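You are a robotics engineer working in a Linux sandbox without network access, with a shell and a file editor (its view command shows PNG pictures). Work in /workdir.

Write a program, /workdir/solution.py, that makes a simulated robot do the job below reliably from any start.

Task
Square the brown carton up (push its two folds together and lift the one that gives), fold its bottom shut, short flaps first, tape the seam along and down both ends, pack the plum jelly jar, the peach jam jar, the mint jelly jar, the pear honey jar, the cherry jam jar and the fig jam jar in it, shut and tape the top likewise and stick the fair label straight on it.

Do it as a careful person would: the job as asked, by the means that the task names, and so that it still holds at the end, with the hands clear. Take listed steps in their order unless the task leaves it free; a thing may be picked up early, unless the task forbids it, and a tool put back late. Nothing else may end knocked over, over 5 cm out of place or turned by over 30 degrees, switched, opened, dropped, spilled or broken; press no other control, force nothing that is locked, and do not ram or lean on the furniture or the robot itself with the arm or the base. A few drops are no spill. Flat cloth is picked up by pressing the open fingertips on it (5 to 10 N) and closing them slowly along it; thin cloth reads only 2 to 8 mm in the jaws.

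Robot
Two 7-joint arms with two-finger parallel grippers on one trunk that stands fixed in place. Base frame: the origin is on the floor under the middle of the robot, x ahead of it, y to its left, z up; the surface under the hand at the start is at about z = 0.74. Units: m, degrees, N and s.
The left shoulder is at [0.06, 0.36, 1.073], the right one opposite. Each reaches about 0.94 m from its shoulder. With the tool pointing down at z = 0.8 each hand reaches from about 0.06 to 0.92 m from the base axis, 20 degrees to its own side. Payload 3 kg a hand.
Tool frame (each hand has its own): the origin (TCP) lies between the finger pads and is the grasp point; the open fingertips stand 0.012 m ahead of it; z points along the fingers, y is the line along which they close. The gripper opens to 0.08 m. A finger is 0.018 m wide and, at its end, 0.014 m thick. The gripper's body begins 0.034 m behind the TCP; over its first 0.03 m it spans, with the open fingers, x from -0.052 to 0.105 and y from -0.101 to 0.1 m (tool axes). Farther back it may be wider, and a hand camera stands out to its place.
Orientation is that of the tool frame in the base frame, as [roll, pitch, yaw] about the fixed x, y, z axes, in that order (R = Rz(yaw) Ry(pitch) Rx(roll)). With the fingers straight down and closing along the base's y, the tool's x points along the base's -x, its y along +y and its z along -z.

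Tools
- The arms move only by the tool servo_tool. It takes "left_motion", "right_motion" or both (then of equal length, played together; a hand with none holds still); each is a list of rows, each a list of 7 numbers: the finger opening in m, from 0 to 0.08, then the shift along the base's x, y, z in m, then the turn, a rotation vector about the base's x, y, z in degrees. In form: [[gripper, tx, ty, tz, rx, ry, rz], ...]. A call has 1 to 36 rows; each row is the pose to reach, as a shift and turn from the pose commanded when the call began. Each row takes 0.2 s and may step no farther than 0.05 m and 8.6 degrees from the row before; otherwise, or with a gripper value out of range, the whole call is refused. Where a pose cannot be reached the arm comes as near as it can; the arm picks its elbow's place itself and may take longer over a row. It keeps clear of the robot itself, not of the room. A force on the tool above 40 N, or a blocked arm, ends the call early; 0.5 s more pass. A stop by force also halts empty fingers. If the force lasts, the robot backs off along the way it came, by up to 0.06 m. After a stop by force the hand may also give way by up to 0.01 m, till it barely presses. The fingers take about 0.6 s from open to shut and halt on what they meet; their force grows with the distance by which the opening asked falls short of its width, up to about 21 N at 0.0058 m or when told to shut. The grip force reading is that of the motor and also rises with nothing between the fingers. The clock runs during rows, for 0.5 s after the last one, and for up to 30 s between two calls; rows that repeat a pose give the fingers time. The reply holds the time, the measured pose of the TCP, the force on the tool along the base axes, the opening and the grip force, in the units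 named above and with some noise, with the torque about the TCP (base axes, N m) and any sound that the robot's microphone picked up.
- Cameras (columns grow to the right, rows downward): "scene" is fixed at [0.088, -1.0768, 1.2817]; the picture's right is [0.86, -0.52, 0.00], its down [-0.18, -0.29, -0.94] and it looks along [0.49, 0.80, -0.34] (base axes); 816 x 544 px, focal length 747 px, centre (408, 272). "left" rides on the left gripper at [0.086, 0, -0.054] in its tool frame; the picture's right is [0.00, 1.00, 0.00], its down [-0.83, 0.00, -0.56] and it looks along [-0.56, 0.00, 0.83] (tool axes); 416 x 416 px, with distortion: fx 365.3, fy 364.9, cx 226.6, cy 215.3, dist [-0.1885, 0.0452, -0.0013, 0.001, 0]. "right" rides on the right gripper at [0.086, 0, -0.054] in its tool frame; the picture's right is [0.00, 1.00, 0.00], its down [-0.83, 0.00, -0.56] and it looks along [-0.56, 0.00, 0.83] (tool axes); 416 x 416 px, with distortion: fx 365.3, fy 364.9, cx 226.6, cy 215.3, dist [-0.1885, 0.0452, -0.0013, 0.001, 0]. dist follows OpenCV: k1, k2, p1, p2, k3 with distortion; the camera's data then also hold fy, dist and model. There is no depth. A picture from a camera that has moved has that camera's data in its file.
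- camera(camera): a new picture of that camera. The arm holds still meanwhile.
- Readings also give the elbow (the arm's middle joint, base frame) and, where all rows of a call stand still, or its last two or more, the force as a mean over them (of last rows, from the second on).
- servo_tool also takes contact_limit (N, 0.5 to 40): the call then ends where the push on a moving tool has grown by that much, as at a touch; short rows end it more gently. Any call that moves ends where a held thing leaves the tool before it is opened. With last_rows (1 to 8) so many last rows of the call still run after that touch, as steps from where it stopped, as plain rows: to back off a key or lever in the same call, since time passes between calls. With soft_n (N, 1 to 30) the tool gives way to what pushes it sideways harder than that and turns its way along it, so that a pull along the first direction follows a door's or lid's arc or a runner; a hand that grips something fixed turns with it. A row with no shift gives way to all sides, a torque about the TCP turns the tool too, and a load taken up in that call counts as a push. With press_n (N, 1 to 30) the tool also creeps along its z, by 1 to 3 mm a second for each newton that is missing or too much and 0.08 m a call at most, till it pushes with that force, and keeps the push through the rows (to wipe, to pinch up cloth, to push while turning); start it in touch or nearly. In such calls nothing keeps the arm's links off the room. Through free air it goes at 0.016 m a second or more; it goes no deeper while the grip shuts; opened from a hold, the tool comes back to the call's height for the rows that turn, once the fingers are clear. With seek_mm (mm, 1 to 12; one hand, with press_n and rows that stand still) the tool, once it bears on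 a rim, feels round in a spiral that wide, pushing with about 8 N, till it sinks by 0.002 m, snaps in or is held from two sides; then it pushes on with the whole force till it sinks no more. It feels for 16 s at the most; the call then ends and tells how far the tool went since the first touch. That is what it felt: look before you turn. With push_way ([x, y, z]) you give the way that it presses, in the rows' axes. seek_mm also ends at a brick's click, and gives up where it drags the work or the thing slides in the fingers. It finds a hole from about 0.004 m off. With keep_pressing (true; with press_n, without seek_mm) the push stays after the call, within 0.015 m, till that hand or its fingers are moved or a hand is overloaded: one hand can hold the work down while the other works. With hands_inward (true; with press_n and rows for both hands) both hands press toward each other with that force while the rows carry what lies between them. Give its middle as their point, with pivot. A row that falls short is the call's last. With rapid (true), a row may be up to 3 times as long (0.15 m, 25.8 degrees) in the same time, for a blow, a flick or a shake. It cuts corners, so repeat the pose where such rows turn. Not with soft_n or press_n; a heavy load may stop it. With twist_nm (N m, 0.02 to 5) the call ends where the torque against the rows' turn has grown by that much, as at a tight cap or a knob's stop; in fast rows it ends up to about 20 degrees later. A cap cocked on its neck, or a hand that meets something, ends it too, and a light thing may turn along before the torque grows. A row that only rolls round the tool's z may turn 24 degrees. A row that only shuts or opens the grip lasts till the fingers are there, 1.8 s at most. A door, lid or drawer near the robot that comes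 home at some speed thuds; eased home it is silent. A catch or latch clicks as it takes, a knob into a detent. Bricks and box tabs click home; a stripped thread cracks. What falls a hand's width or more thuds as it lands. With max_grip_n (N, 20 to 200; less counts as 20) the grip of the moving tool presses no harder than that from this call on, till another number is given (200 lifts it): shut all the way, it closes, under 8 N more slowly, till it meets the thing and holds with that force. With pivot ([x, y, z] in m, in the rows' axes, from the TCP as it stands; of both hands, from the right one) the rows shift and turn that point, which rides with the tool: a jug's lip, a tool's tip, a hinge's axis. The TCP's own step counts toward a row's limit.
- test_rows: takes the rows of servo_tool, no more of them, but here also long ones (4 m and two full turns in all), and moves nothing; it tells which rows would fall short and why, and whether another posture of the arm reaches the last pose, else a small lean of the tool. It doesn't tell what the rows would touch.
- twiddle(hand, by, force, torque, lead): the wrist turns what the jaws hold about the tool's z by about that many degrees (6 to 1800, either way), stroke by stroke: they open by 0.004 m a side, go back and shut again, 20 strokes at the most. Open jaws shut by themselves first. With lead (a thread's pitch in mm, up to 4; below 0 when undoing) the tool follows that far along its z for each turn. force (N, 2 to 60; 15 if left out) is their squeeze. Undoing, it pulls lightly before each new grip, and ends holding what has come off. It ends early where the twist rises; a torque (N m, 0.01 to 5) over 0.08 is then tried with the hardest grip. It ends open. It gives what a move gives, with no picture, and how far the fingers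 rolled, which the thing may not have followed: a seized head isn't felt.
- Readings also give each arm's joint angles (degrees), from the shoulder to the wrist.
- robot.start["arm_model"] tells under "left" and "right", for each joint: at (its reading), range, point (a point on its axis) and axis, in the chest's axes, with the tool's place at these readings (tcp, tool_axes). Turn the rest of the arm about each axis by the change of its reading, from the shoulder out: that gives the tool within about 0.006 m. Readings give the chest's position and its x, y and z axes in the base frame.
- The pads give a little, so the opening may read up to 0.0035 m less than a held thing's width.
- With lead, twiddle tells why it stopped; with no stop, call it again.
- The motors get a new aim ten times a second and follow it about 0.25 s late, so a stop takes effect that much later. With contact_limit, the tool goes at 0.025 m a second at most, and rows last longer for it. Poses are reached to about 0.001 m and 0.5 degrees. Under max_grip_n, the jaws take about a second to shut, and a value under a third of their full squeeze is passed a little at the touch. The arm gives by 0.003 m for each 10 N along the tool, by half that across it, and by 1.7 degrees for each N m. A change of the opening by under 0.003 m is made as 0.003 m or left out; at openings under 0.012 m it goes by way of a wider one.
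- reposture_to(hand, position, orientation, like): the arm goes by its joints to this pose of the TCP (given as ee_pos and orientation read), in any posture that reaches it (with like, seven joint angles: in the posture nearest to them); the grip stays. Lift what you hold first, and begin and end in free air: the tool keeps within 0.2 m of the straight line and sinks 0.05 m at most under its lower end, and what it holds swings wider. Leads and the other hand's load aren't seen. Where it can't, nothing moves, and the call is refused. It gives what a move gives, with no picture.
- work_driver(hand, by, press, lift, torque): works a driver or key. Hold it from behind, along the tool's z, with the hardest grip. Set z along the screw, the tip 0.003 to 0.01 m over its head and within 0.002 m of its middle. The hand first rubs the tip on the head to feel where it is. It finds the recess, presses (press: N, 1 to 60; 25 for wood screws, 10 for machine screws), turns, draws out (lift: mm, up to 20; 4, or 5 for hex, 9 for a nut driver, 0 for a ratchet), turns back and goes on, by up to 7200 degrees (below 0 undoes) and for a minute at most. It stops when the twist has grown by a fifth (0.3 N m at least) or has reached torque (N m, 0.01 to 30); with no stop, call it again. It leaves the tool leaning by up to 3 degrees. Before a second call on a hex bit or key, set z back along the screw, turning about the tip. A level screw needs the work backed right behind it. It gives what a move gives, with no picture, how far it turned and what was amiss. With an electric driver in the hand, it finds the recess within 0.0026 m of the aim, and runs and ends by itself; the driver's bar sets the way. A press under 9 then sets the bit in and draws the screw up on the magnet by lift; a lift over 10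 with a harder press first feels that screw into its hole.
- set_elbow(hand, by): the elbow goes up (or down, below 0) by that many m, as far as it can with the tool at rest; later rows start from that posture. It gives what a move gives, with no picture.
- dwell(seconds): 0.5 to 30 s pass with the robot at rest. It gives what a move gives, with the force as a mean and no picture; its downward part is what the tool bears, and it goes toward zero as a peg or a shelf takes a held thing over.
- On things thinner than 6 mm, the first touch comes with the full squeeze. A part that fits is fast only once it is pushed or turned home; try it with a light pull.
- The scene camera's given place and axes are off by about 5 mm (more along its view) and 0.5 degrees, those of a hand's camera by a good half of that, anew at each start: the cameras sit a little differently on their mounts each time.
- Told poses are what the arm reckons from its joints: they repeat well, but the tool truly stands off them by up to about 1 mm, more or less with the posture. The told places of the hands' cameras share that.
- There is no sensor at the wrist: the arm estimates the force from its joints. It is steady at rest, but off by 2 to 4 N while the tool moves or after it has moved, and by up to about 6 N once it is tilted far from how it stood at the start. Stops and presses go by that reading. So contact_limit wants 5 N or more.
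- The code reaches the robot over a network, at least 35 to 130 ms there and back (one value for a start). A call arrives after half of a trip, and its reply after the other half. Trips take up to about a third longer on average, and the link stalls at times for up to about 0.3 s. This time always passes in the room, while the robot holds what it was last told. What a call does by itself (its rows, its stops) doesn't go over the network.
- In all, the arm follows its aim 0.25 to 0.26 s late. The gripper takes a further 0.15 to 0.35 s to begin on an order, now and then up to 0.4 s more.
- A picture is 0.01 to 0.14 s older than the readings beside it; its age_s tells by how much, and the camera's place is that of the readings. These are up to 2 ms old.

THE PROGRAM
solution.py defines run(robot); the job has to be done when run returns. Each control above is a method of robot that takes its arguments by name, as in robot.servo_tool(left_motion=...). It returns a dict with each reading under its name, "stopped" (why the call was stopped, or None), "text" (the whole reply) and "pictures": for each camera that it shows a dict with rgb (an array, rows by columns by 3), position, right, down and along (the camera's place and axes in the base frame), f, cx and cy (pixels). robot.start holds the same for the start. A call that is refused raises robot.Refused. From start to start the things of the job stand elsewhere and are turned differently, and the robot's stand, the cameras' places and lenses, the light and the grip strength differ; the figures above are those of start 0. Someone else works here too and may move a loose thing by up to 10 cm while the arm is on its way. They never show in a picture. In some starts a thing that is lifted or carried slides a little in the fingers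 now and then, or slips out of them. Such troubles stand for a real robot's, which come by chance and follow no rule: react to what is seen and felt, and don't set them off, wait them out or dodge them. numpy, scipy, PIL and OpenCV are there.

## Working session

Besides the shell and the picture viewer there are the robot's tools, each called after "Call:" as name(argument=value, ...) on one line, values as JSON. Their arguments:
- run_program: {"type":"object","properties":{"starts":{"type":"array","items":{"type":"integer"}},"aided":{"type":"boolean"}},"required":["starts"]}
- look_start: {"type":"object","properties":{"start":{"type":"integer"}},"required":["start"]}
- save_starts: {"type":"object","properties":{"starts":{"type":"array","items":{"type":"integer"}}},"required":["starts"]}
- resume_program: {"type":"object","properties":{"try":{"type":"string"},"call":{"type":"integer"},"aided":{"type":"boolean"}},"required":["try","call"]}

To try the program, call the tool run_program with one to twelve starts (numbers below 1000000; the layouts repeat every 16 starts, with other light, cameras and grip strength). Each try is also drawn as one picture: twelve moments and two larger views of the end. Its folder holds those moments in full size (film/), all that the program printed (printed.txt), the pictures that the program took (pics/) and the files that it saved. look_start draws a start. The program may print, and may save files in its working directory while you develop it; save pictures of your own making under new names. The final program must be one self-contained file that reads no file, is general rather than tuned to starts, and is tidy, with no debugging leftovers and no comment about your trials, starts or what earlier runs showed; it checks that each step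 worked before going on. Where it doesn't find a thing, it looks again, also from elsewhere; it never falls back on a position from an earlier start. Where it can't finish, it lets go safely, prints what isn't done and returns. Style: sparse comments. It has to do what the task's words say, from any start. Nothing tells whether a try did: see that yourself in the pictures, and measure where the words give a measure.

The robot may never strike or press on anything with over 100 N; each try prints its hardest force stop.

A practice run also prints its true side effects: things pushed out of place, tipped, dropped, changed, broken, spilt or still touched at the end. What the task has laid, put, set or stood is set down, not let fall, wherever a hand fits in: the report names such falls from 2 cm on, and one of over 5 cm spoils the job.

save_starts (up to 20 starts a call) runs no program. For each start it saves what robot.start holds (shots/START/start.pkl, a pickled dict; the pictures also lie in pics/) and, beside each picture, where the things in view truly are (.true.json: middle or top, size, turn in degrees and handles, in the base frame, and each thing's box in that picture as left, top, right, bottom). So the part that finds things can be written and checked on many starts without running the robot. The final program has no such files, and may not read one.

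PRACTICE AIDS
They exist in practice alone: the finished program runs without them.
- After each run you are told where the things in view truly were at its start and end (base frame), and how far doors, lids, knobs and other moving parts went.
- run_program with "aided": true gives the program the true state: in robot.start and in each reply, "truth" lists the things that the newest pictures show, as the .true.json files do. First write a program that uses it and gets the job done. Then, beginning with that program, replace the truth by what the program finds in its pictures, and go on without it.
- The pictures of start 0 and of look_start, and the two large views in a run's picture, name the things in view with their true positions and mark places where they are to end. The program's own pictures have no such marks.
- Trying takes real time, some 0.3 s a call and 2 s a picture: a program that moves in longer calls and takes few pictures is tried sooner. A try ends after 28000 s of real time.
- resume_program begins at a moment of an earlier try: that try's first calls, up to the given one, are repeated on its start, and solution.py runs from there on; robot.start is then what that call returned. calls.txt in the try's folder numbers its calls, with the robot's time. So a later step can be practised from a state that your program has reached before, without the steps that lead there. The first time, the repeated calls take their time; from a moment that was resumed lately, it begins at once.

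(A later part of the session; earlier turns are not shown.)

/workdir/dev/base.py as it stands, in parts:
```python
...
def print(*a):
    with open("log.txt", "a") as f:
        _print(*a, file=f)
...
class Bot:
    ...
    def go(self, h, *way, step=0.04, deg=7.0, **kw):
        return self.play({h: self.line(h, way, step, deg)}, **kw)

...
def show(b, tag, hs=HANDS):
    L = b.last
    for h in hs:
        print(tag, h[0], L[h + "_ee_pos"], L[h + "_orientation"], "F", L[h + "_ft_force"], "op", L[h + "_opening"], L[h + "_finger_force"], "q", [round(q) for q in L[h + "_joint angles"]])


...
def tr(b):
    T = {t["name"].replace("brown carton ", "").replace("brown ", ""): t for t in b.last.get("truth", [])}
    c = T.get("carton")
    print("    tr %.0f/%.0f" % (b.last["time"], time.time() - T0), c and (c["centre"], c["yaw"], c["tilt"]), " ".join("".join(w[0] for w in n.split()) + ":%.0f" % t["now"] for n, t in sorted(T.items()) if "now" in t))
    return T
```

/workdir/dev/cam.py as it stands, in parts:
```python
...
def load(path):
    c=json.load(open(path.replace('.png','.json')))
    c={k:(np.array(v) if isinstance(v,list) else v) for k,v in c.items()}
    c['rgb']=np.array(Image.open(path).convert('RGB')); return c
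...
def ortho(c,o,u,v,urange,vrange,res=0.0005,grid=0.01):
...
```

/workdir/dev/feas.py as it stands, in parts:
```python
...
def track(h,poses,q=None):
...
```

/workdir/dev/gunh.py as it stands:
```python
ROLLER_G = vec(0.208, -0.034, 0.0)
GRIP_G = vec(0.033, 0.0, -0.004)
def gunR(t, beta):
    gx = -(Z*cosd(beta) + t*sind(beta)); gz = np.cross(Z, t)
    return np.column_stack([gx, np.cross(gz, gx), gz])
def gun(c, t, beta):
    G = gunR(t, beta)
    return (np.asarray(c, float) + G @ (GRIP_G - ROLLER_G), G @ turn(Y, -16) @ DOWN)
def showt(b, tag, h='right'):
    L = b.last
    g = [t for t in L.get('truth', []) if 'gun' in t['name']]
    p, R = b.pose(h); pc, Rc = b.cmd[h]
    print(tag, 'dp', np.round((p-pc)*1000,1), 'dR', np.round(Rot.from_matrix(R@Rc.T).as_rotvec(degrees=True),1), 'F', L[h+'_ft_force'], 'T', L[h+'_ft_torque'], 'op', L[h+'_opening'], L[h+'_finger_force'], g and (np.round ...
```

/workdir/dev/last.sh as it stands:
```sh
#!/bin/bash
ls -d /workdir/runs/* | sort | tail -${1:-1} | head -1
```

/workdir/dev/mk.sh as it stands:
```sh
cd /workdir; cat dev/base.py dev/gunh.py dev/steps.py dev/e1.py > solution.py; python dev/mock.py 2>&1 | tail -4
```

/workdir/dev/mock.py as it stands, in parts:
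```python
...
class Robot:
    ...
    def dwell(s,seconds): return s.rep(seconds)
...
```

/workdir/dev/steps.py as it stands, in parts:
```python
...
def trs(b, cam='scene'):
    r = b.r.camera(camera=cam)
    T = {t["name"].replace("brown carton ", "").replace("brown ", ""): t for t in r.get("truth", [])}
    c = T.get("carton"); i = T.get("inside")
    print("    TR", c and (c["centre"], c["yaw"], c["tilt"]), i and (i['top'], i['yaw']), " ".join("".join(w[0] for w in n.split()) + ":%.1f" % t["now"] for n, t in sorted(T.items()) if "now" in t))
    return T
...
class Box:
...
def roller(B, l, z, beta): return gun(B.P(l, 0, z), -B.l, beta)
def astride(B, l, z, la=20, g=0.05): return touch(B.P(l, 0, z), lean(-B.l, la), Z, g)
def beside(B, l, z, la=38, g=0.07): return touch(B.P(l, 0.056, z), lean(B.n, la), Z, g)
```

Call:
resume_program(try="030_start0", call=184, aided=true)

```text
start 0: the program ran to its end; ended at 335 s after 21 calls; force stops 0; side effects: fair carton back bottom is still touched; fair gun is still touched; picture: runs/034_start0/film.png
truly, at the start (base frame, m): brown carton middle [0.719, 0.002, 0.742], turned -93.0 degrees; plum jelly jar middle [0.672, 0.185, 0.772], turned -42.0 degrees; brown carton inside top [0.679, 0.004, 0.816], turned -93.0 degrees; peach jam jar middle [0.768, 0.168, 0.772], turned -33.0 degrees; mint jelly jar middle [0.875, 0.124, 0.772], turned -79.0 degrees; pear honey jar middle [0.666, -0.368, 0.772], turned -82.0 degrees; cherry jam jar middle [0.765, -0.307, 0.772], turned -82.0 degrees; fig jam jar middle [0.758, -0.384, 0.772], turned -98.0 degrees; fair label middle [0.89, 0.277, 0.815], turned -66.0 degrees; brown carton right bottom flap middle [0.632, -0.171, 0.744], turned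 to -0.0 degrees (shut 90.0, open 0.0); brown carton back bottom flap middle [0.63, -0.139, 0.751], turned to 0.0 degrees (shut 90.0, open 0.0); brown carton left bottom flap middle [0.642, 0.039, 0.748], turned to 0.0 degrees (shut 90.0, open 0.0); brown carton right wall middle [0.711, -0.175, 0.744], turned to 2.0 degrees (shut 90.0, open 0.0); brown carton left wall middle [0.72, 0.035, 0.748], turned to 2.0 degrees (shut 90.0, open 0.0); brown carton back wall middle [0.712, -0.142, 0.751], turned to 178.0 degrees (shut 90.0, open 0.0); label feeder middle [0.92, 0.29, 0.777], turned -66.0 degrees
truly, at the end (base frame, m): brown carton middle [0.641, -0.15, 0.859], turned -16.0 degrees; plum jelly jar middle [0.76, 0.519, 0.772], turned -42.0 degrees; brown carton inside top [0.661, -0.079, 0.899], turned -16.0 degrees; peach jam jar middle [0.681, 0.52, 0.772], turned -33.0 degrees; mint jelly jar middle [0.601, 0.52, 0.772], turned -79.0 degrees; pear honey jar middle [0.746, -0.72, 0.772], turned -82.0 degrees; cherry jam jar middle [0.596, -0.72, 0.772], turned -83.0 degrees; fig jam jar middle [0.67, -0.72, 0.772], turned -158.0 degrees; brown carton back bottom flap middle [0.673, -0.043, 0.904], turned to 90.5 degrees (shut 90.0, open 0.0); red tape gun middle [0.698, -0.09, 0.995], turned 164.0 degrees; brown carton left bottom flap middle [0.594, -0.06, 0.899], turned to 93.3 degrees (shut 90.0, open 0.0); brown carton back wall middle [0.683, -0.008, 0.859], turned to 90.8 degrees (shut 90.0, open 0.0); brown carton left wall middle [0.559, -0.05, 0.859], turned to 89.2 degrees (shut 90.0, open 0.0); brown carton front bottom flap middle [0.651, -0.115, 0.904], turned to 90.5 degrees (shut 90.0, open 0.0); brown carton right bottom flap middle [0.729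, -0.098, 0.899], turned to 92.4 degrees (shut 90.0, open 0.0); brown carton back top flap middle [0.683, -0.008, 0.776], turned to -0.0 degrees (shut 90.0, open 0.0)
truly, parts that move: brown carton right bottom flap turns from 90 (shut) to 0 (open) degrees: -0 at the start, -0 to 92.4 on the way, 92.4 at the end; brown carton back bottom flap turns from 90 (shut) to 0 (open) degrees: 0 at the start, 0 to 90.5 on the way, 90.5 at the end; brown carton left bottom flap turns from 90 (shut) to 0 (open) degrees: 0 at the start, 0 to 93.3 on the way, 93.3 at the end; brown carton right wall turns from 90 (shut) to 0 (open) degrees: 2 at the start, 2 to 89.2 on the way, 89.2 at the end; brown carton left wall turns from 90 (shut) to 0 (open) degrees: 2 at the start, 2 to 89.2 on the way, 89.2 at the end; brown carton back wall turns from 90 (shut) to 0 (open) degrees: 178 at the start, 90.8 to 178 on the way, 90.8 at the end; brown carton front bottom flap turns from 90 (shut) to 0 (open) degrees: 90.5 at the start, 90.5 to 90.5 on the way, 90.5 at the end; brown carton left top flap turns from 90 (shut) to 0 (open) degrees: 0.9 at the start, 0.9 to 0.9 on the way, 0.9 at the end
```

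```bash
cd /workdir; D=$(sh dev/last.sh); cat $D/log.txt
```

```text
hold l [0.5708, -0.0522, 0.9207] [180.0, 20.2, 163.8] F [0.2, 3.0, 9.9] op 0.0498 0.4 q [36, 23, 3, 116, -23, 23, 42]
move
pen-0.0005 dp [-0.5 -0.1  0.8] dR [ 0.3 -0.2 -0. ] F [1.4, -2.6, -0.6] T [0.19, 0.0, 0.09] op 0.0221 21.1 (array([-0.0366,  0.0172,  0.0052]), 164.0, 90)
    tr 310/16 ([0.641, -0.15, 0.859], -16.0, 90) bbf:90 bw:91 fbf:90 lbf:93 ltf:1 lw:89
move
   TEXT heard: rip
pen0.0002 dp [ 0.  -0.3  1.3] dR [ 0.4  0.1 -0.2] F [3.5, -2.6, 3.7] T [0.3, 0.25, 0.39] op 0.0221 21.3 (array([-0.0363,  0.0171,  0.0054]), 164.0, 90)
    tr 312/20 ([0.641, -0.15, 0.859], -16.0, 90) bbf:90 bw:91 fbf:90 lbf:93 ltf:1 lw:89
move
   TEXT heard: rip
pen0.0008 dp [-0.  -0.6  1.9] dR [ 0.4  0.1 -0.1] F [3.0, -2.6, 4.9] T [0.47, 0.28, 0.14] op 0.0221 21.1 (array([-0.0365,  0.0168,  0.0047]), 164.0, 90)
    tr 315/24 ([0.641, -0.15, 0.859], -16.0, 90) bbf:90 bw:91 fbf:90 lbf:93 ltf:1 lw:89
move
   TEXT heard: rip
pen0.0014 dp [ 0.1 -0.5  2.6] dR [ 0.3 -0.  -0.3] F [3.6, -3.4, 4.8] T [0.43, 0.2, 0.18] op 0.0221 20.9 (array([-0.0364,  0.0168,  0.0058]), 164.0, 90)
    tr 317/29 ([0.641, -0.15, 0.859], -16.0, 90) bbf:90 bw:91 fbf:90 lbf:93 ltf:1 lw:89
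hold l [0.6309, -0.0033, 0.9215] [179.9, 37.8, 73.8] F [-2.7, 1.3, 13.8] op 0.0697 0.3 q [-24, 49, 58, 104, -3, 41, -83]
move
   TEXT heard: rip
be-18 dp [-0.  -0.1  1.4] dR [ 0.2  0.2 -0. ] F [2.5, -2.8, 4.1] T [0.47, 0.4, 0.18] op 0.0225 20.9 (array([-0.0356,  0.0163,  0.0056]), 164.0, 90)
    tr 325/44 ([0.641, -0.15, 0.859], -16.0, 90) bbf:90 bw:91 fbf:90 lbf:93 lw:89 rbf:92
move
   TEXT heard: rip
be-26 dp [-0.6  0.3  1. ] dR [ 0.  -0.   0.2] F [2.3, -2.6, -0.7] T [0.48, 0.21, 0.08] op 0.0225 21.3 (array([-0.0357,  0.0162,  0.005 ]), 165.0, 90)
    tr 328/49 ([0.641, -0.15, 0.859], -16.0, 90) bbf:90 bw:91 fbf:90 lbf:93 lw:89 rbf:92
move
   TEXT heard: rip
be-32 dp [-0.7 -0.   0.6] dR [ 0.1 -0.1 -0.1] F [2.3, -3.0, 1.9] T [0.22, 0.36, 0.1] op 0.0225 20.6 (array([-0.0367,  0.0162,  0.0056]), 164.0, 90)
    tr 331/54 ([0.641, -0.15, 0.859], -16.0, 90) bbf:90 bw:91 fbf:90 lbf:93 lw:89 rbf:92
   TEXT heard: rip
move
   TEXT heard: rip, rip
be-38 dp [-1.   0.1  1. ] dR [ 0.1 -0.3  0.1] F [3.1, -3.3, 0.3] T [0.35, 0.36, 0.18] op 0.0225 20.8 (array([-0.0366,  0.016 ,  0.0054]), 164.0, 90)
    tr 334/60 ([0.641, -0.15, 0.859], -16.0, 90) bbf:90 bw:91 fbf:90 lbf:93 lw:89 rbf:92
```

```bash
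cd /workdir; tail -4 runs/033_start0/calls.txt; cat > dev/e1.py <<'EOF'
def run(robot):
    b = Bot(robot); b.grip['right']=0
    B = Box((0.662,-0.0785), -16.2, 0.905); TOP=0.0018; END=0.1088; r=0.012
    b.cmd['left']=beside(B,0.0,TOP-0.006)[:2]
    be=78
    b.go('right',roller(B,-END-r-0.005,-0.010,be),step=0.01,deg=3); showt(b,'near'); show(b,'q',['right'])
    b.last=robot.dwell(seconds=0.5); showt(b,'free')
    for pen in (0.004,0.007,0.009,0.011,0.013):
        b.go('right',roller(B,-END-r+pen,-0.010,be),step=0.002); showt(b,'pen%.3f'%pen); tr(b)
    for z in (-0.02,-0.03,-0.04):
        b.go('right',roller(B,-END-r+pen,z,be),step=0.004); showt(b,'down%.3f'%z); tr(b)
    trs(b)
    b.last=robot.dwell(seconds=0.5)
EOF
sh dev/mk.sh
```

```text
207 333.9 s servo_tool
208 334.0 s camera
209 338.7 s servo_tool
210 338.8 s camera
mock ok: calls 12 time 19
```

Call:
resume_program(try="033_start0", call=209, aided=true)

```text
start 0: the program ran to its end; ended at 352 s after 12 calls; force stops 0; side effects: fair carton back bottom is still touched; fair gun is still touched; picture: runs/035_start0/film.png
truly, at the start (base frame, m): brown carton middle [0.719, 0.002, 0.742], turned -93.0 degrees; plum jelly jar middle [0.672, 0.185, 0.772], turned -42.0 degrees; brown carton inside top [0.679, 0.004, 0.816], turned -93.0 degrees; peach jam jar middle [0.768, 0.168, 0.772], turned -33.0 degrees; mint jelly jar middle [0.875, 0.124, 0.772], turned -79.0 degrees; pear honey jar middle [0.666, -0.368, 0.772], turned -82.0 degrees; cherry jam jar middle [0.765, -0.307, 0.772], turned -82.0 degrees; fig jam jar middle [0.758, -0.384, 0.772], turned -98.0 degrees; fair label middle [0.89, 0.277, 0.815], turned -66.0 degrees; brown carton right bottom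 flap middle [0.632, -0.171, 0.744], turned to -0.0 degrees (shut 90.0, open 0.0); brown carton back bottom flap middle [0.63, -0.139, 0.751], turned to 0.0 degrees (shut 90.0, open 0.0); brown carton left bottom flap middle [0.642, 0.039, 0.748], turned to 0.0 degrees (shut 90.0, open 0.0); brown carton right wall middle [0.711, -0.175, 0.744], turned to 2.0 degrees (shut 90.0, open 0.0); brown carton left wall middle [0.72, 0.035, 0.748], turned to 2.0 degrees (shut 90.0, open 0.0); brown carton back wall middle [0.712, -0.142, 0.751], turned to 178.0 degrees (shut 90.0, open 0.0); label feeder middle [0.92, 0.29, 0.777], turned -66.0 degrees
truly, at the end (base frame, m): brown carton middle [0.644, -0.15, 0.859], turned -15.0 degrees; plum jelly jar middle [0.76, 0.519, 0.772], turned -42.0 degrees; brown carton inside top [0.663, -0.079, 0.899], turned -15.0 degrees; peach jam jar middle [0.681, 0.52, 0.772], turned -33.0 degrees; mint jelly jar middle [0.601, 0.52, 0.772], turned -79.0 degrees; pear honey jar middle [0.746, -0.72, 0.772], turned -82.0 degrees; cherry jam jar middle [0.596, -0.72, 0.772], turned -83.0 degrees; fig jam jar middle [0.67, -0.72, 0.772], turned -158.0 degrees; fair label middle [0.89, 0.277, 0.815], turned -66.0 degrees; brown carton back bottom flap middle [0.675, -0.043, 0.904], turned to 90.4 degrees (shut 90.0, open 0.0); brown carton back wall middle [0.685, -0.007, 0.859], turned to 90.8 degrees (shut 90.0, open 0.0); red tape gun middle [0.436, -0.015, 0.938], turned -18.0 degrees; brown carton left bottom flap middle [0.597, -0.06, 0.899], turned to 93.3 degrees (shut 90.0, open 0.0); brown carton front bottom flap middle [0.653, -0.115, 0.904], turned to 90.4 degrees (shut 90.0, open 0.0); brown carton left wall middle [0.561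, -0.05, 0.859], turned to 89.2 degrees (shut 90.0, open 0.0); brown carton right wall middle [0.767, -0.107, 0.859], turned to 89.2 degrees (shut 90.0, open 0.0)
truly, parts that move: brown carton right bottom flap turns from 90 (shut) to 0 (open) degrees: -0 at the start, -0 to -0 on the way, -0 at the end; brown carton back bottom flap turns from 90 (shut) to 0 (open) degrees: 0 at the start, 0 to 90.4 on the way, 90.4 at the end; brown carton left bottom flap turns from 90 (shut) to 0 (open) degrees: 0 at the start, 0 to 93.3 on the way, 93.3 at the end; brown carton right wall turns from 90 (shut) to 0 (open) degrees: 2 at the start, 2 to 89.2 on the way, 89.2 at the end; brown carton left wall turns from 90 (shut) to 0 (open) degrees: 2 at the start, 2 to 89.2 on the way, 89.2 at the end; brown carton back wall turns from 90 (shut) to 0 (open) degrees: 178 at the start, 90.8 to 178 on the way, 90.8 at the end; brown carton front bottom flap turns from 90 (shut) to 0 (open) degrees: 90.5 at the start, 90.4 to 90.5 on the way, 90.4 at the end; brown carton back top flap turns from 90 (shut) to 0 (open) degrees: 0.8 at the start, 0.8 to 0.8 on the way, 0.8 at the end
```

```bash
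cd /workdir; D=$(sh dev/last.sh); cat $D/log.txt
```

```text
near dp [-0.   0.5  0.4] dR [ 0.  -0.6 -0.4] F [-0.4, -2.5, -3.6] T [0.06, 0.08, 0.03] op 0.0235 21.5 (array([-0.0377,  0.0137,  0.005 ]), -17.0, 91)
q r [0.3847, 0.0067, 0.965] [93.0, -11.0, 147.1] F [-0.4, -2.5, -3.6] op 0.0235 21.5 q [128, -19, -89, 159, 160, 61, -90]
free dp [-0.   0.5  0.5] dR [ 0.  -0.6 -0.4] F [-0.4, -2.5, -4.5] T [0.14, 0.03, 0.04] op 0.0235 21.3 (array([-0.0377,  0.0136,  0.005 ]), -17.0, 91)
pen0.004 dp [-0.4 -0.1 -0. ] dR [ 0.  -0.6 -0.4] F [-0.9, -2.7, -3.5] T [0.08, 0.12, 0.06] op 0.0235 21.7 (array([-0.0373,  0.014 ,  0.0049]), -17.0, 91)
    tr 343/47 ([0.642, -0.15, 0.859], -16.0, 90) bbf:90 bw:91 fbf:90 lbf:93 lw:89 rw:89
   TEXT heard: rip
pen0.007 dp [-1.8  1.1 -0.5] dR [ 0.2  0.1 -0.2] F [-5.7, -2.0, -2.8] T [0.08, 0.49, 0.03] op 0.0235 20.8 (array([-0.038 ,  0.0142,  0.0047]), -17.0, 91)
    tr 344/49 ([0.642, -0.15, 0.859], -16.0, 90) bbf:90 bw:91 fbf:90 lbf:93 lw:89 rw:89
pen0.009 dp [-2.4  1.2 -0.2] dR [ 0.2  0.2 -0.2] F [-6.8, -0.9, -2.9] T [0.14, 0.51, -0.02] op 0.0235 20.9 (array([-0.0374,  0.0138,  0.0049]), -17.0, 91)
    tr 345/50 ([0.643, -0.15, 0.859], -16.0, 90) bbf:90 bw:91 fbf:90 lbf:93 lw:89 rw:89
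pen0.011 dp [-3.2  1.3 -0.2] dR [ 0.2  0.2 -0.2] F [-7.2, -0.4, -3.1] T [0.19, 0.46, -0.01] op 0.0239 21.3 (array([-0.0378,  0.0129,  0.0044]), -17.0, 91)
    tr 346/52 ([0.643, -0.15, 0.859], -16.0, 90) bbf:90 bw:91 fbf:90 lbf:93 lw:89 rw:89
pen0.013 dp [-3.3  1.3  0.2] dR [ 0.2  0.3 -0.2] F [-8.1, -1.1, -3.3] T [0.17, 0.42, -0.1] op 0.0244 21.2 (array([-0.0377,  0.0126,  0.005 ]), -17.0, 91)
    tr 347/55 ([0.643, -0.15, 0.859], -16.0, 90) bbf:90 bw:91 fbf:90 lbf:93 lw:89 rw:89
   TEXT heard: rip
down-0.020 dp [-2.3  0.8 -0.4] dR [ 0.2  0.2 -0.3] F [-5.3, -2.0, -1.8] T [0.05, 0.41, 0.09] op 0.0246 20.9 (array([-0.0381,  0.0121,  0.0047]), -18.0, 91)
    tr 348/57 ([0.643, -0.15, 0.859], -16.0, 90) bbf:90 bw:91 fbf:90 lbf:93 lw:89 rw:89
down-0.030 dp [-2.2  0.9 -0.6] dR [ 0.2  0.2 -0.3] F [-4.2, -1.9, -2.9] T [0.2, 0.41, 0.28] op 0.0246 20.8 (array([-0.038 ,  0.0123,  0.0045]), -18.0, 91)
    tr 349/60 ([0.643, -0.15, 0.859], -16.0, 90) bbf:90 bw:91 fbf:90 lbf:93 lw:89 rw:89
down-0.040 dp [-2.1  0.8 -0. ] dR [ 0.2 -0.  -0.3] F [-4.0, -2.6, -2.8] T [0.16, 0.36, 0.19] op 0.0246 20.9 (array([-0.0381,  0.0116,  0.0046]), -18.0, 91)
    tr 351/62 ([0.644, -0.15, 0.859], -15.0, 90) bbf:90 bw:91 fbf:90 lbf:93 lw:89 rw:89
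    TR ([0.644, -0.15, 0.859], -15.0, 90) ([0.663, -0.079, 0.899], -15.0) bbf:90.4 btf:0.8 bw:90.8 fbf:90.4 lbf:93.3 lw:89.2 rw:89.2
```

```bash
cd /workdir
ls v; sed -n 150,165p runs/029_start0/calls.txt; cat runs/029_start0/log.txt | tail -30
```

```text
a.png
b.png
board.png
m.png
m0.png
m1.png
m2.png
m3.png
150 262.0 s servo_tool
151 266.8 s servo_tool
152 266.9 s camera
153 270.6 s servo_tool
154 272.4 s servo_tool
155 272.5 s camera
156 272.6 s camera
157 272.8 s camera
158 274.8 s servo_tool
159 276.3 s servo_tool
160 277.1 s servo_tool
161 278.0 s servo_tool
162 278.8 s servo_tool
163 279.6 s servo_tool
164 281.2 s dwell
165 281.3 s camera
    tr 276/35 ([0.641, -0.15, 0.859], -16.0, 90) bbf:88 bw:91 fbf:88 lbf:93 lw:89 rbf:92
wall0.002 dp [ 0.8  0.2 -0.1] dR [-0.3  0.3 -0.1] F [1.4, -2.3, -4.3] T [0.27, 0.05, 0.13] op 0.0221 21.4 (array([-0.0358,  0.0173,  0.0055]), 172.0, 89)
    tr 277/37 ([0.641, -0.15, 0.859], -16.0, 90) bbf:88 bw:91 fbf:88 lbf:93 lw:89 rbf:92
wall0.000 dp [0.9 0.3 0. ] dR [-0.3  0.3 -0.1] F [2.0, -3.2, -4.0] T [0.28, -0.17, 0.15] op 0.0221 20.7 (array([-0.0361,  0.0173,  0.0049]), 172.0, 89)
    tr 278/39 ([0.641, -0.15, 0.859], -16.0, 90) bbf:88 bw:91 fbf:88 lbf:93 lw:89 rbf:92
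wall-0.002 dp [ 0.7 -0.6 -0.5] dR [-0.4  0.  -0.2] F [2.4, -2.5, -4.4] T [0.09, -0.27, 0.12] op 0.0221 20.8 (array([-0.0356,  0.017 ,  0.0051]), 172.0, 89)
    tr 279/41 ([0.641, -0.15, 0.859], -16.0, 90) bbf:88 bw:91 fbf:88 lbf:93 lw:89 rbf:92
wall-0.004 dp [ 1.3 -0.4  0.4] dR [-0.6 -0.4 -0.2] F [5.4, -3.6, -4.2] T [0.07, -0.43, 0.29] op 0.0221 21.0 (array([-0.0365,  0.017 ,  0.0057]), 174.0, 89)
    tr 280/43 ([0.641, -0.15, 0.859], -16.0, 90) bbf:88 bw:91 fbf:88 lbf:93 lw:89 rbf:92
dw l [0.5963, -0.0592, 0.9231] [-180.0, 20.1, 163.7] F [-0.2, 1.5, 9.9] op 0.0489 0.1 q [25, 27, 14, 110, -30, 27, 44]
dw r [0.8238, -0.1212, 1.0318] [-164.6, -73.0, 58.9] F [5.4, -3.7, -4.0] op 0.0221 21.3 q [3, 42, 6, 79, 83, 61, 68]
    TR ([0.641, -0.15, 0.859], -16.0, 90) ([0.661, -0.078, 0.899], -16.0) bbf:87.6 bw:90.8 fbf:87.6 lbf:93.3 lw:89.2 rbf:92.3
up-0.030 dp [ 1.1 -0.4  0.3] dR [-0.6 -0.4 -0.1] F [3.5, -3.3, -4.4] T [0.18, -0.46, 0.07] op 0.0221 21.1 (array([-0.0364,  0.0172,  0.0057]), 174.0, 89)
    tr 283/50 ([0.641, -0.15, 0.859], -16.0, 90) bbf:88 bw:91 fbf:88 lbf:93 lw:89 rbf:92
up-0.015 dp [ 1.1 -0.2 -0.3] dR [-0.5 -0.4 -0.2] F [3.5, -2.7, -5.6] T [0.22, -0.52, 0.08] op 0.0221 21.2 (array([-0.0358,  0.0173,  0.0053]), 174.0, 89)
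    tr 284/52 ([0.641, -0.15, 0.859], -16.0, 90) bbf:88 bw:91 fbf:88 lbf:93 lw:89 rbf:92
up0.000 dp [ 1.1  0.1 -0.3] dR [-0.5 -0.4 -0.2] F [3.1, -2.3, -4.5] T [-0.04, -0.45, 0.05] op 0.0221 20.8 (array([-0.0359,  0.0174,  0.005 ]), 174.0, 89)
    tr 285/55 ([0.641, -0.15, 0.859], -16.0, 90) bbf:88 bw:91 fbf:88 lbf:93 lw:89 rbf:92
   TEXT heard: rip
corner30 dp [ 0.4 -0.2  0.9] dR [-0.4  0.2 -0.3] F [3.6, -3.2, -1.3] T [0.18, -0.21, 0.06] op 0.0221 21.0 (array([-0.0361,  0.0182,  0.005 ]), -172.0, 89)
    tr 287/58 ([0.641, -0.15, 0.859], -16.0, 90) bbf:88 bw:91 fbf:88 lbf:93 lw:89 rbf:92
corner60 dp [ 0.9  0.4 -0.1] dR [-0.3  0.1 -0.1] F [2.9, -3.3, -3.4] T [0.15, -0.14, 0.3] op 0.0221 20.6 (array([-0.036 ,  0.018 ,  0.0053]), -37.0, 89)
    tr 288/60 ([0.641, -0.15, 0.859], -16.0, 90) bbf:88 bw:91 fbf:88 lbf:93 lw:89 rbf:92
corner90 dp [ 1.8 -0.6  0. ] dR [-0.5 -0.6 -0.2] F [4.1, -2.9, -2.4] T [0.12, -0.47, 0.06] op 0.0221 20.9 (array([-0.0361,  0.0176,  0.0049]), -24.0, 89)
    tr 289/63 ([0.641, -0.15, 0.859], -16.0, 90) bbf:88 bw:91 fbf:88 lbf:93 lw:89 rbf:92
top0.090 dp [ 1.8 -0.7  1. ] dR [-0.5 -1.1 -0.2] F [6.3, -4.5, -2.4] T [0.22, -0.74, 0.22] op 0.0237 21.1 (array([-0.0354,  0.0204,  0.0054]), -20.0, 89)
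    tr 290/66 ([0.64, -0.15, 0.859], -16.0, 90) bbf:88 bw:91 fbf:88 lbf:93 lw:89 rbf:92
top0.070 dp [ 1.9 -0.4  0.9] dR [-0.6 -1.2 -0.2] F [6.1, -3.6, -3.0] T [0.09, -0.82, 0.21] op 0.026 20.7 (array([-0.0338,  0.0247,  0.0053]), -19.0, 88)
    tr 292/71 ([0.64, -0.15, 0.859], -16.0, 90) bbf:88 bw:90 fbf:88 lbf:93 lw:90 rbf:92
    ALL ([0.64, -0.15, 0.859], -16.0, 90) bbf:87.6 bw:90.5 fbf:87.6 lbf:93.3 lw:89.5 rbf:92.3
```

```bash
cd /workdir; cat > /tmp/g.py <<'EOF'
import sys; sys.path.insert(0,'dev')
from cam import *
import glob
fs=sorted(glob.glob('runs/014_start0/pics/*right.png')); print(fs)
c=load(fs[-1]); a=np.radians(-7); u=np.array([np.cos(a),np.sin(a),0]); v=np.array([-np.sin(a),np.cos(a),0])
o=np.array([0.729,-0.516,0])-0.068*u-0.015*v
ims=[ortho(c,o+np.array([0,0,z]),u,v,(-0.1,0.25),(-0.07,0.1),res=0.0003) for z in (0.792,0.744)]
Image.fromarray(np.vstack(ims)).save('v/a.png')
EOF
python /tmp/g.py
```

```text
['runs/014_start0/pics/000_right.png', 'runs/014_start0/pics/003_right.png', 'runs/014_start0/pics/006_right.png']
```

View /workdir/v/a.png

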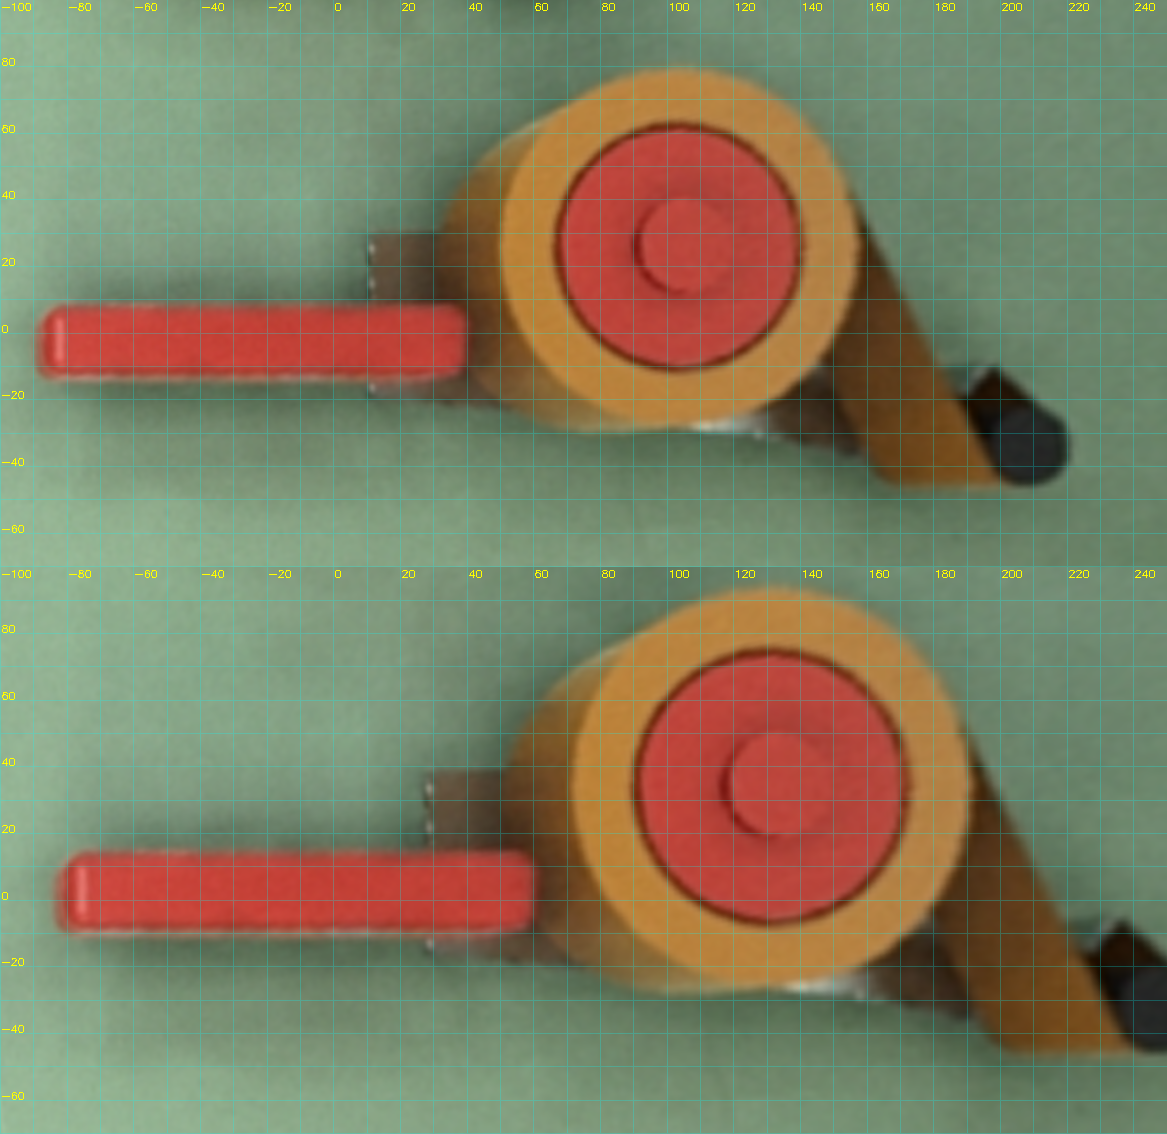

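```bash
cd /workdir; cat > dev/e1.py <<'EOF'
def run(robot):
    b = Bot(robot); b.grip['right']=0
    B = Box((0.662,-0.0785), -16.2, 0.905); TOP=0.0018; END=0.1088; r=0.012
    b.cmd['left']=astride(B,-0.065,TOP-0.003)[:2]
    be=14
    b.go('right',roller(B,END+r+0.005,-0.04,be),step=0.01,deg=3); showt(b,'near'); show(b,'q')
    pen=0.0
    for z in (-0.04,-0.029,-0.018,-0.007):
        for k in range(7):
            b.go('right',roller(B,END+r-pen,z,be),step=0.012); showt(b,'z%.3f pen%.3f'%(z,pen))
            if 'rip' in b.last['text']: break
            pen+=0.003
        tr(b)
    trs(b)
    b.last=robot.dwell(seconds=0.5)
EOF
sh dev/mk.sh
```

```text
mock ok: calls 31 time 32
```

Call:
resume_program(try="029_start0", call=159, aided=true)

```text
start 0: the program ran to its end; ended at 296 s after 23 calls; force stops 0; side effects: fair carton back bottom is still touched; fair carton front bottom is still touched; fair gun is still touched; picture: runs/036_start0/film.png
truly, at the start (base frame, m): brown carton middle [0.719, 0.002, 0.742], turned -93.0 degrees; plum jelly jar middle [0.672, 0.185, 0.772], turned -42.0 degrees; brown carton inside top [0.679, 0.004, 0.816], turned -93.0 degrees; peach jam jar middle [0.768, 0.168, 0.772], turned -33.0 degrees; mint jelly jar middle [0.875, 0.124, 0.772], turned -79.0 degrees; pear honey jar middle [0.666, -0.368, 0.772], turned -82.0 degrees; cherry jam jar middle [0.765, -0.307, 0.772], turned -82.0 degrees; fig jam jar middle [0.758, -0.384, 0.772], turned -98.0 degrees; fair label middle [0.89, 0.277, 0.815], turned -66.0 degrees; brown carton right bottom flap middle [0.632, -0.171, 0.744], turned to -0.0 degrees (shut 90.0, open 0.0); brown carton back bottom flap middle [0.63, -0.139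, 0.751], turned to 0.0 degrees (shut 90.0, open 0.0); brown carton left bottom flap middle [0.642, 0.039, 0.748], turned to 0.0 degrees (shut 90.0, open 0.0); brown carton right wall middle [0.711, -0.175, 0.744], turned to 2.0 degrees (shut 90.0, open 0.0); brown carton left wall middle [0.72, 0.035, 0.748], turned to 2.0 degrees (shut 90.0, open 0.0); brown carton back wall middle [0.712, -0.142, 0.751], turned to 178.0 degrees (shut 90.0, open 0.0); label feeder middle [0.92, 0.29, 0.777], turned -66.0 degrees
truly, at the end (base frame, m): brown carton middle [0.64, -0.15, 0.86], turned -16.0 degrees; plum jelly jar middle [0.76, 0.519, 0.772], turned -42.0 degrees; brown carton inside top [0.66, -0.078, 0.899], turned -16.0 degrees; peach jam jar middle [0.681, 0.52, 0.772], turned -33.0 degrees; mint jelly jar middle [0.601, 0.52, 0.772], turned -79.0 degrees; pear honey jar middle [0.746, -0.72, 0.772], turned -82.0 degrees; cherry jam jar middle [0.596, -0.72, 0.772], turned -83.0 degrees; fig jam jar middle [0.67, -0.72, 0.772], turned -158.0 degrees; fair label middle [0.89, 0.277, 0.815], turned -66.0 degrees; brown carton left bottom flap middle [0.593, -0.06, 0.899], turned to 93.3 degrees (shut 90.0, open 0.0); red tape gun middle [0.753, -0.107, 1.052], turned -18.0 degrees; brown carton left wall middle [0.558, -0.049, 0.859], turned to 89.3 degrees (shut 90.0, open 0.0); brown carton front bottom flap middle [0.65, -0.114, 0.906], turned to 88.3 degrees (shut 90.0, open 0.0); brown carton back bottom flap middle [0.672, -0.043, 0.907], turned to 88.2 degrees (shut 90.0, open 0.0); brown carton back wall middle [0.682, -0.007, 0.86], turned to 90.7 degrees (shut 90.0, open 0.0); brown carton right bottom flap middle [0.728, -0.097, 0.9], turned to 92.3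 degrees (shut 90.0, open 0.0)
truly, parts that move: brown carton right bottom flap turns from 90 (shut) to 0 (open) degrees: -0 at the start, -0 to 92.3 on the way, 92.3 at the end; brown carton back bottom flap turns from 90 (shut) to 0 (open) degrees: 0 at the start, 0 to 88.2 on the way, 88.2 at the end; brown carton left bottom flap turns from 90 (shut) to 0 (open) degrees: 0 at the start, 0 to 93.3 on the way, 93.3 at the end; brown carton right wall turns from 90 (shut) to 0 (open) degrees: 2 at the start, 2 to 2 on the way, 2 at the end; brown carton left wall turns from 90 (shut) to 0 (open) degrees: 2 at the start, 2 to 89.3 on the way, 89.3 at the end; brown carton back wall turns from 90 (shut) to 0 (open) degrees: 178 at the start, 90.7 to 178 on the way, 90.7 at the end; brown carton front bottom flap turns from 90 (shut) to 0 (open) degrees: 87.7 at the start, 87.7 to 88.3 on the way, 88.3 at the end
```

```bash
cd /workdir; D=$(sh dev/last.sh); cat $D/log.txt
```

```text
near dp [-0.5  0.1  1.6] dR [-0.1  0.1 -0. ] F [0.8, -3.4, -4.4] T [0.17, -0.02, 0.06] op 0.0221 20.7 (array([-0.0359,  0.0179,  0.0052]), -18.0, 90)
q l [0.5963, -0.0592, 0.9227] [-180.0, 20.2, 163.7] F [-0.3, 1.1, 9.4] op 0.0489 0.0 q [25, 27, 14, 110, -30, 27, 45]
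q r [0.7744, -0.107, 1.0446] [138.1, -68.8, 113.7] F [0.8, -3.4, -4.4] op 0.0221 20.7 q [3, 30, 9, 96, 91, 53, 42]
z-0.040 pen0.000 dp [-0.2 -0.2  1.2] dR [ 0.1 -0.4 -0. ] F [2.9, -2.5, -3.9] T [0.17, 0.1, 0.31] op 0.0221 20.7 (array([-0.0356,  0.0173,  0.0048]), -17.0, 90)
z-0.040 pen0.003 dp [-0.1 -0.3  1.5] dR [ 0.1 -0.4 -0. ] F [1.4, -2.9, -4.0] T [0.13, 0.0, 0.1] op 0.0221 21.7 (array([-0.036 ,  0.0178,  0.0053]), -17.0, 90)
z-0.040 pen0.006 dp [0.4 0.2 1.2] dR [-0.1 -1.2 -0.1] F [3.6, -3.0, -3.4] T [-0.01, -0.42, 0.07] op 0.0221 21.2 (array([-0.036 ,  0.0178,  0.0052]), -17.0, 90)
z-0.040 pen0.009 dp [ 0.6 -0.3  1.5] dR [-0.2 -1.6 -0.2] F [5.7, -3.5, -4.1] T [0.13, -0.67, 0.21] op 0.0221 21.0 (array([-0.0365,  0.0173,  0.0048]), -17.0, 90)
   TEXT heard: rip
z-0.040 pen0.012 dp [ 0.9 -0.8  1.4] dR [-0.2 -1.7 -0.3] F [6.3, -3.9, -3.6] T [0.09, -0.69, 0.13] op 0.0223 21.3 (array([-0.0354,  0.0179,  0.0055]), -17.0, 90)
    tr 283/15 ([0.64, -0.15, 0.859], -16.0, 90) bbf:88 bw:91 fbf:88 lbf:93 lw:89 rbf:92
z-0.029 pen0.012 dp [ 1.2 -0.7  1.3] dR [-0.2 -1.5 -0.2] F [4.4, -3.7, -4.8] T [0.22, -0.64, 0.19] op 0.0223 21.1 (array([-0.0362,  0.0175,  0.0055]), -17.0, 90)
z-0.029 pen0.015 dp [ 1.1 -0.7  1.5] dR [-0.2 -1.7 -0.2] F [4.8, -3.8, -4.0] T [0.05, -0.79, 0.11] op 0.0225 20.8 (array([-0.0359,  0.0187,  0.0049]), -17.0, 90)
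z-0.029 pen0.018 dp [ 0.9 -0.6  0.9] dR [-0.3 -1.7 -0.1] F [5.2, -4.1, -4.1] T [-0.05, -0.72, 0.09] op 0.0229 21.0 (array([-0.0356,  0.0198,  0.0051]), -17.0, 90)
z-0.029 pen0.021 dp [ 1.  -0.6  1.7] dR [-0.3 -1.8 -0.1] F [5.6, -4.2, -4.2] T [0.05, -0.67, 0.12] op 0.0231 21.1 (array([-0.0353,  0.0196,  0.0052]), -17.0, 90)
z-0.029 pen0.024 dp [ 1.4 -0.9  1.5] dR [-0.2 -1.8 -0.4] F [7.2, -4.2, -2.2] T [0.04, -0.62, 0.08] op 0.0233 21.1 (array([-0.0353,  0.0203,  0.0049]), -17.0, 90)
z-0.029 pen0.027 dp [ 1.5 -1.3  1.4] dR [-0.2 -1.9 -0.4] F [7.1, -3.7, -3.0] T [0.09, -0.77, 0.07] op 0.0237 21.2 (array([-0.0352,  0.0209,  0.0056]), -17.0, 90)
z-0.029 pen0.030 dp [ 1.3 -1.   1.6] dR [-0.2 -1.9 -0.4] F [7.3, -4.5, -3.7] T [0.14, -0.77, 0.02] op 0.0241 20.8 (array([-0.0358,  0.0212,  0.0047]), -17.0, 90)
    tr 288/26 ([0.64, -0.15, 0.86], -16.0, 90) bbf:88 bw:91 fbf:88 lbf:93 lw:89 rbf:92
   TEXT heard: rip
z-0.018 pen0.033 dp [ 0.9 -0.9  1.2] dR [-0.3 -1.6 -0.2] F [5.4, -3.1, -4.3] T [0.1, -0.71, 0.04] op 0.0246 21.0 (array([-0.0347,  0.0228,  0.0047]), -18.0, 89)
    tr 289/27 ([0.64, -0.15, 0.859], -16.0, 90) bbf:88 bw:91 fbf:88 lbf:93 lw:89 rbf:92
z-0.007 pen0.033 dp [ 0.8 -0.9  1.1] dR [-0.3 -1.6 -0.2] F [3.8, -4.2, -4.6] T [0.03, -0.58, -0.01] op 0.0246 20.6 (array([-0.0346,  0.0229,  0.0047]), -19.0, 89)
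z-0.007 pen0.036 dp [ 1.1 -1.1  1.7] dR [-0.3 -1.8 -0.1] F [5.7, -3.6, -4.3] T [0.0, -0.83, 0.0] op 0.0248 20.7 (array([-0.035 ,  0.0222,  0.005 ]), -18.0, 89)
z-0.007 pen0.039 dp [ 1.  -1.4  1.8] dR [-0.3 -1.9 -0.2] F [5.7, -4.2, -4.6] T [0.17, -0.72, 0.08] op 0.0252 21.0 (array([-0.0345,  0.0234,  0.0047]), -18.0, 89)
z-0.007 pen0.042 dp [ 0.1 -1.4  1.4] dR [-0.2 -1.9 -0.2] F [5.9, -4.6, -4.6] T [0.15, -0.81, 0.26] op 0.0254 21.6 (array([-0.0343,  0.0242,  0.005 ]), -18.0, 88)
z-0.007 pen0.045 dp [ 1.3 -1.6  1.2] dR [-0.2 -1.9 -0.1] F [6.9, -3.5, -4.9] T [0.09, -0.82, 0.17] op 0.0256 21.3 (array([-0.0343,  0.0242,  0.0042]), -18.0, 88)
z-0.007 pen0.048 dp [ 1.1 -1.2  1.9] dR [-0.3 -2.  -0.2] F [6.3, -2.5, -3.7] T [-0.06, -0.83, 0.14] op 0.026 21.1 (array([-0.0342,  0.0252,  0.0044]), -18.0, 88)
z-0.007 pen0.051 dp [ 1.  -1.5  1.4] dR [-0.3 -2.  -0.2] F [7.7, -3.8, -4.0] T [0.08, -0.82, 0.35] op 0.0267 20.8 (array([-0.0337,  0.0252,  0.0046]), -18.0, 88)
    tr 295/39 ([0.64, -0.15, 0.86], -16.0, 90) bbf:88 bw:91 fbf:88 lbf:93 lw:89 rbf:92
    TR ([0.64, -0.15, 0.86], -16.0, 90) ([0.66, -0.078, 0.899], -16.0) bbf:88.2 bw:90.7 fbf:88.3 lbf:93.3 lw:89.3 rbf:92.3
```

```bash
cd /workdir
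cat > /tmp/f1.py <<'EOF'
exec(open('/workdir/dev/feas.py').read()); exec(open('/workdir/dev/steps.py').read())
from multiprocessing import Pool
END=0.1088; r=0.012
def job(a):
    x,y,yaw,zh=a
    B=Box((x,y),yaw,zh)
    P=[roller(B,0.1,0.1,0),roller(B,END+r,0.02,-40),roller(B,END+r,-0.04,-55),roller(B,END,0.014,-20),roller(B,0,0.014,0),roller(B,-END,0.014,40),roller(B,-END-r,-0.04,80),roller(B,-END-r-0.02,-0.04,40)]
    w,qs=track('right',P,np.array([3,30,9,96,91,53,42.]))
    return a,w,qs[2],qs[6]
jobs=[(x,y,yaw,zh) for yaw in (-17,-30,-45,-60,-75) for x in (0.66,0.72) for y in (-0.2,-0.1,0.0) for zh in (0.838,)]
with Pool(8) as p:
    for o in p.map(job,jobs): print_=__builtins__.print; print_(*o)
EOF
nproc; time python /tmp/f1.py
```

```text
2
(0.66, -0.2, -17, 0.838) (-57, 7, 2) [ -5.  85.  -6.  28.  90.  80. 119.] [-13.  21.  27. 165. 136.  83. -90.]
(0.66, -0.1, -17, 0.838) (-54, 7, 2) [  1.  85.  -3.  28.  90.  74. 119.] [ -33.   46.   56.  154.  144.   67. -111.]
(0.66, 0.0, -17, 0.838) (-59, 7, 2) [  8.  85.   1.  28.  90.  66. 119.] [ -28.   69.   62.  142.  151.   58. -132.]
(0.72, -0.2, -17, 0.838) (-100, 7, 2) [ -4.  85.  -4.  28.  90.  71. 119.] [-41.  35.  49. 154. 128.  66. -95.]
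(0.72, -0.1, -17, 0.838) (-98, 7, 2) [  2.  85.  -1.  28.  90.  65. 119.] [ -41.   57.   60.  145.  139.   53. -115.]
(0.72, 0.0, -17, 0.838) (-106, 7, 2) [  8.  85.   3.  28.  90.  58. 119.] [ -26.   65.   61.  134.  150.   53. -124.]
(0.66, -0.2, -30, 0.838) (-23, 7, 2) [-12.  85.   3.  28.  83.  78. 119.] [ -53.   67.   59.  155.  145.   62. -134.]
(0.66, -0.1, -30, 0.838) (-56, 3, 6) [ -3.  81.  -1.  37.  90.  73. 119.] [-121.  -23.  164.  148.  164.   78.  -71.]
(0.66, 0.0, -30, 0.838) (-68, 2, 6) [  4.  81.   3.  36.  90.  65. 119.] [141.  99. -73. 119. 164.  18.  36.]
(0.72, -0.2, -30, 0.838) (-60, 7, 2) [ -9.  85.  -1.  28.  90.  69. 119.] [ -49.   63.   61.  147.  146.   58. -126.]
(0.72, -0.1, -30, 0.838) (-53, 7, 2) [ -2.  85.   2.  28.  90.  64. 119.] [ -36.   74.   63.  138.  155.   60. -137.]
(0.72, 0.0, -30, 0.838) (-56, 7, 2) [  4.  85.   5.  28.  90.  57. 119.] [ -22.   83.   65.  125.  161.   61. -144.]
(0.66, -0.2, -45, 0.838) (-68, 2, 6) [-18.  63.   5.  68.  90.  69. 106.] [-39. -99. 111. 131. 164.  15.  42.]
(0.66, -0.1, -45, 0.838) (-54, 2, 6) [-14.  60.  11.  74.  93.  60. 102.] [134.  99. -72. 113. 164.   5.  39.]
(0.66, 0.0, -45, 0.838) (-42, 2, 6) [-10.  61.  20.  74.  95.  50.  99.] [123.  99. -74.  91. 164.  -6.  36.]
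(0.72, -0.2, -45, 0.838) (-24, 5, 7) [-14.  80.   1.  38.  90.  68. 119.] [ -42.   83.   64.  138.  159.   69. -147.]
(0.72, -0.1, -45, 0.838) (-58, 2, 6) [ -7.  75.   3.  46.  93.  62. 116.] [124.  99. -74. 107. 164.   9.  36.]
(0.72, 0.0, -45, 0.838) (-45, 2, 6) [ -1.  75.  10.  47.  92.  53. 114.] [114.  99. -75.  84. 164.  -4.  33.]
(0.66, -0.2, -60, 0.838) (-43, 2, 6) [-35.  51.  23.  92.  96.  53.  91.] [123.  99. -71. 107. 164.  -4.  40.]
(0.66, -0.1, -60, 0.838) (-32, 2, 6) [-36.  52.  35.  96. 101.  42.  82.] [113.  99. -73.  84. 164. -17.  37.]
(0.66, 0.0, -60, 0.838) (-12, 2, 6) [-29.  53.  37.  96. 113.  37.  74.] [ 97.  99. -62.  56. 131. -33.  58.]
(0.72, -0.2, -60, 0.838) (-46, 2, 6) [-29.  60.  20.  76.  93.  52.  99.] [113.  99. -73.  99. 164.  -2.  37.]
(0.72, -0.1, -60, 0.838) (-34, 2, 6) [-27.  59.  29.  81.  97.  42.  92.] [103.  99. -74.  75. 164. -16.  34.]
(0.72, 0.0, -60, 0.838) (-18, 2, 6) [-19.  59.  30.  80. 107.  37.  85.] [ 86.  99. -58.  45. 122. -33.  58.]
(0.66, -0.2, -75, 0.838) (0, 6, 6) [-57.  48.  42. 110. 111.  41.  70.] [ 98.  95. -58.  82. 119. -33.  76.]
(0.66, -0.1, -75, 0.838) (-29, 2, 6) [-53.  49.  47. 113. 125.  38.  56.] [ 92.  99. -66.  57. 145. -33.  47.]
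(0.66, 0.0, -75, 0.838) (-73, 2, 6) [-45.  50.  49. 114. 140.  38.  44.] [ 85.  99. -65.  39. 144. -33.  41.]
(0.72, -0.2, -75, 0.838) (0, 6, 6) [-48.  53.  38.  97. 108.  38.  76.] [ 87.  99. -61.  66. 125. -33.  67.]
(0.72, -0.1, -75, 0.838) (-37, 2, 6) [-44.  53.  43. 100. 122.  35.  63.] [ 81.  99. -63.  45. 137. -33.  48.]
(0.72, 0.0, -75, 0.838) (-99, 6, 6) [-38.  55.  46. 100. 137.  33.  50.] [ 68.  87. -26.  42.  90. -33.  60.]
real	0m5.344s
user	0m6.550s
sys	0m0.250s
```

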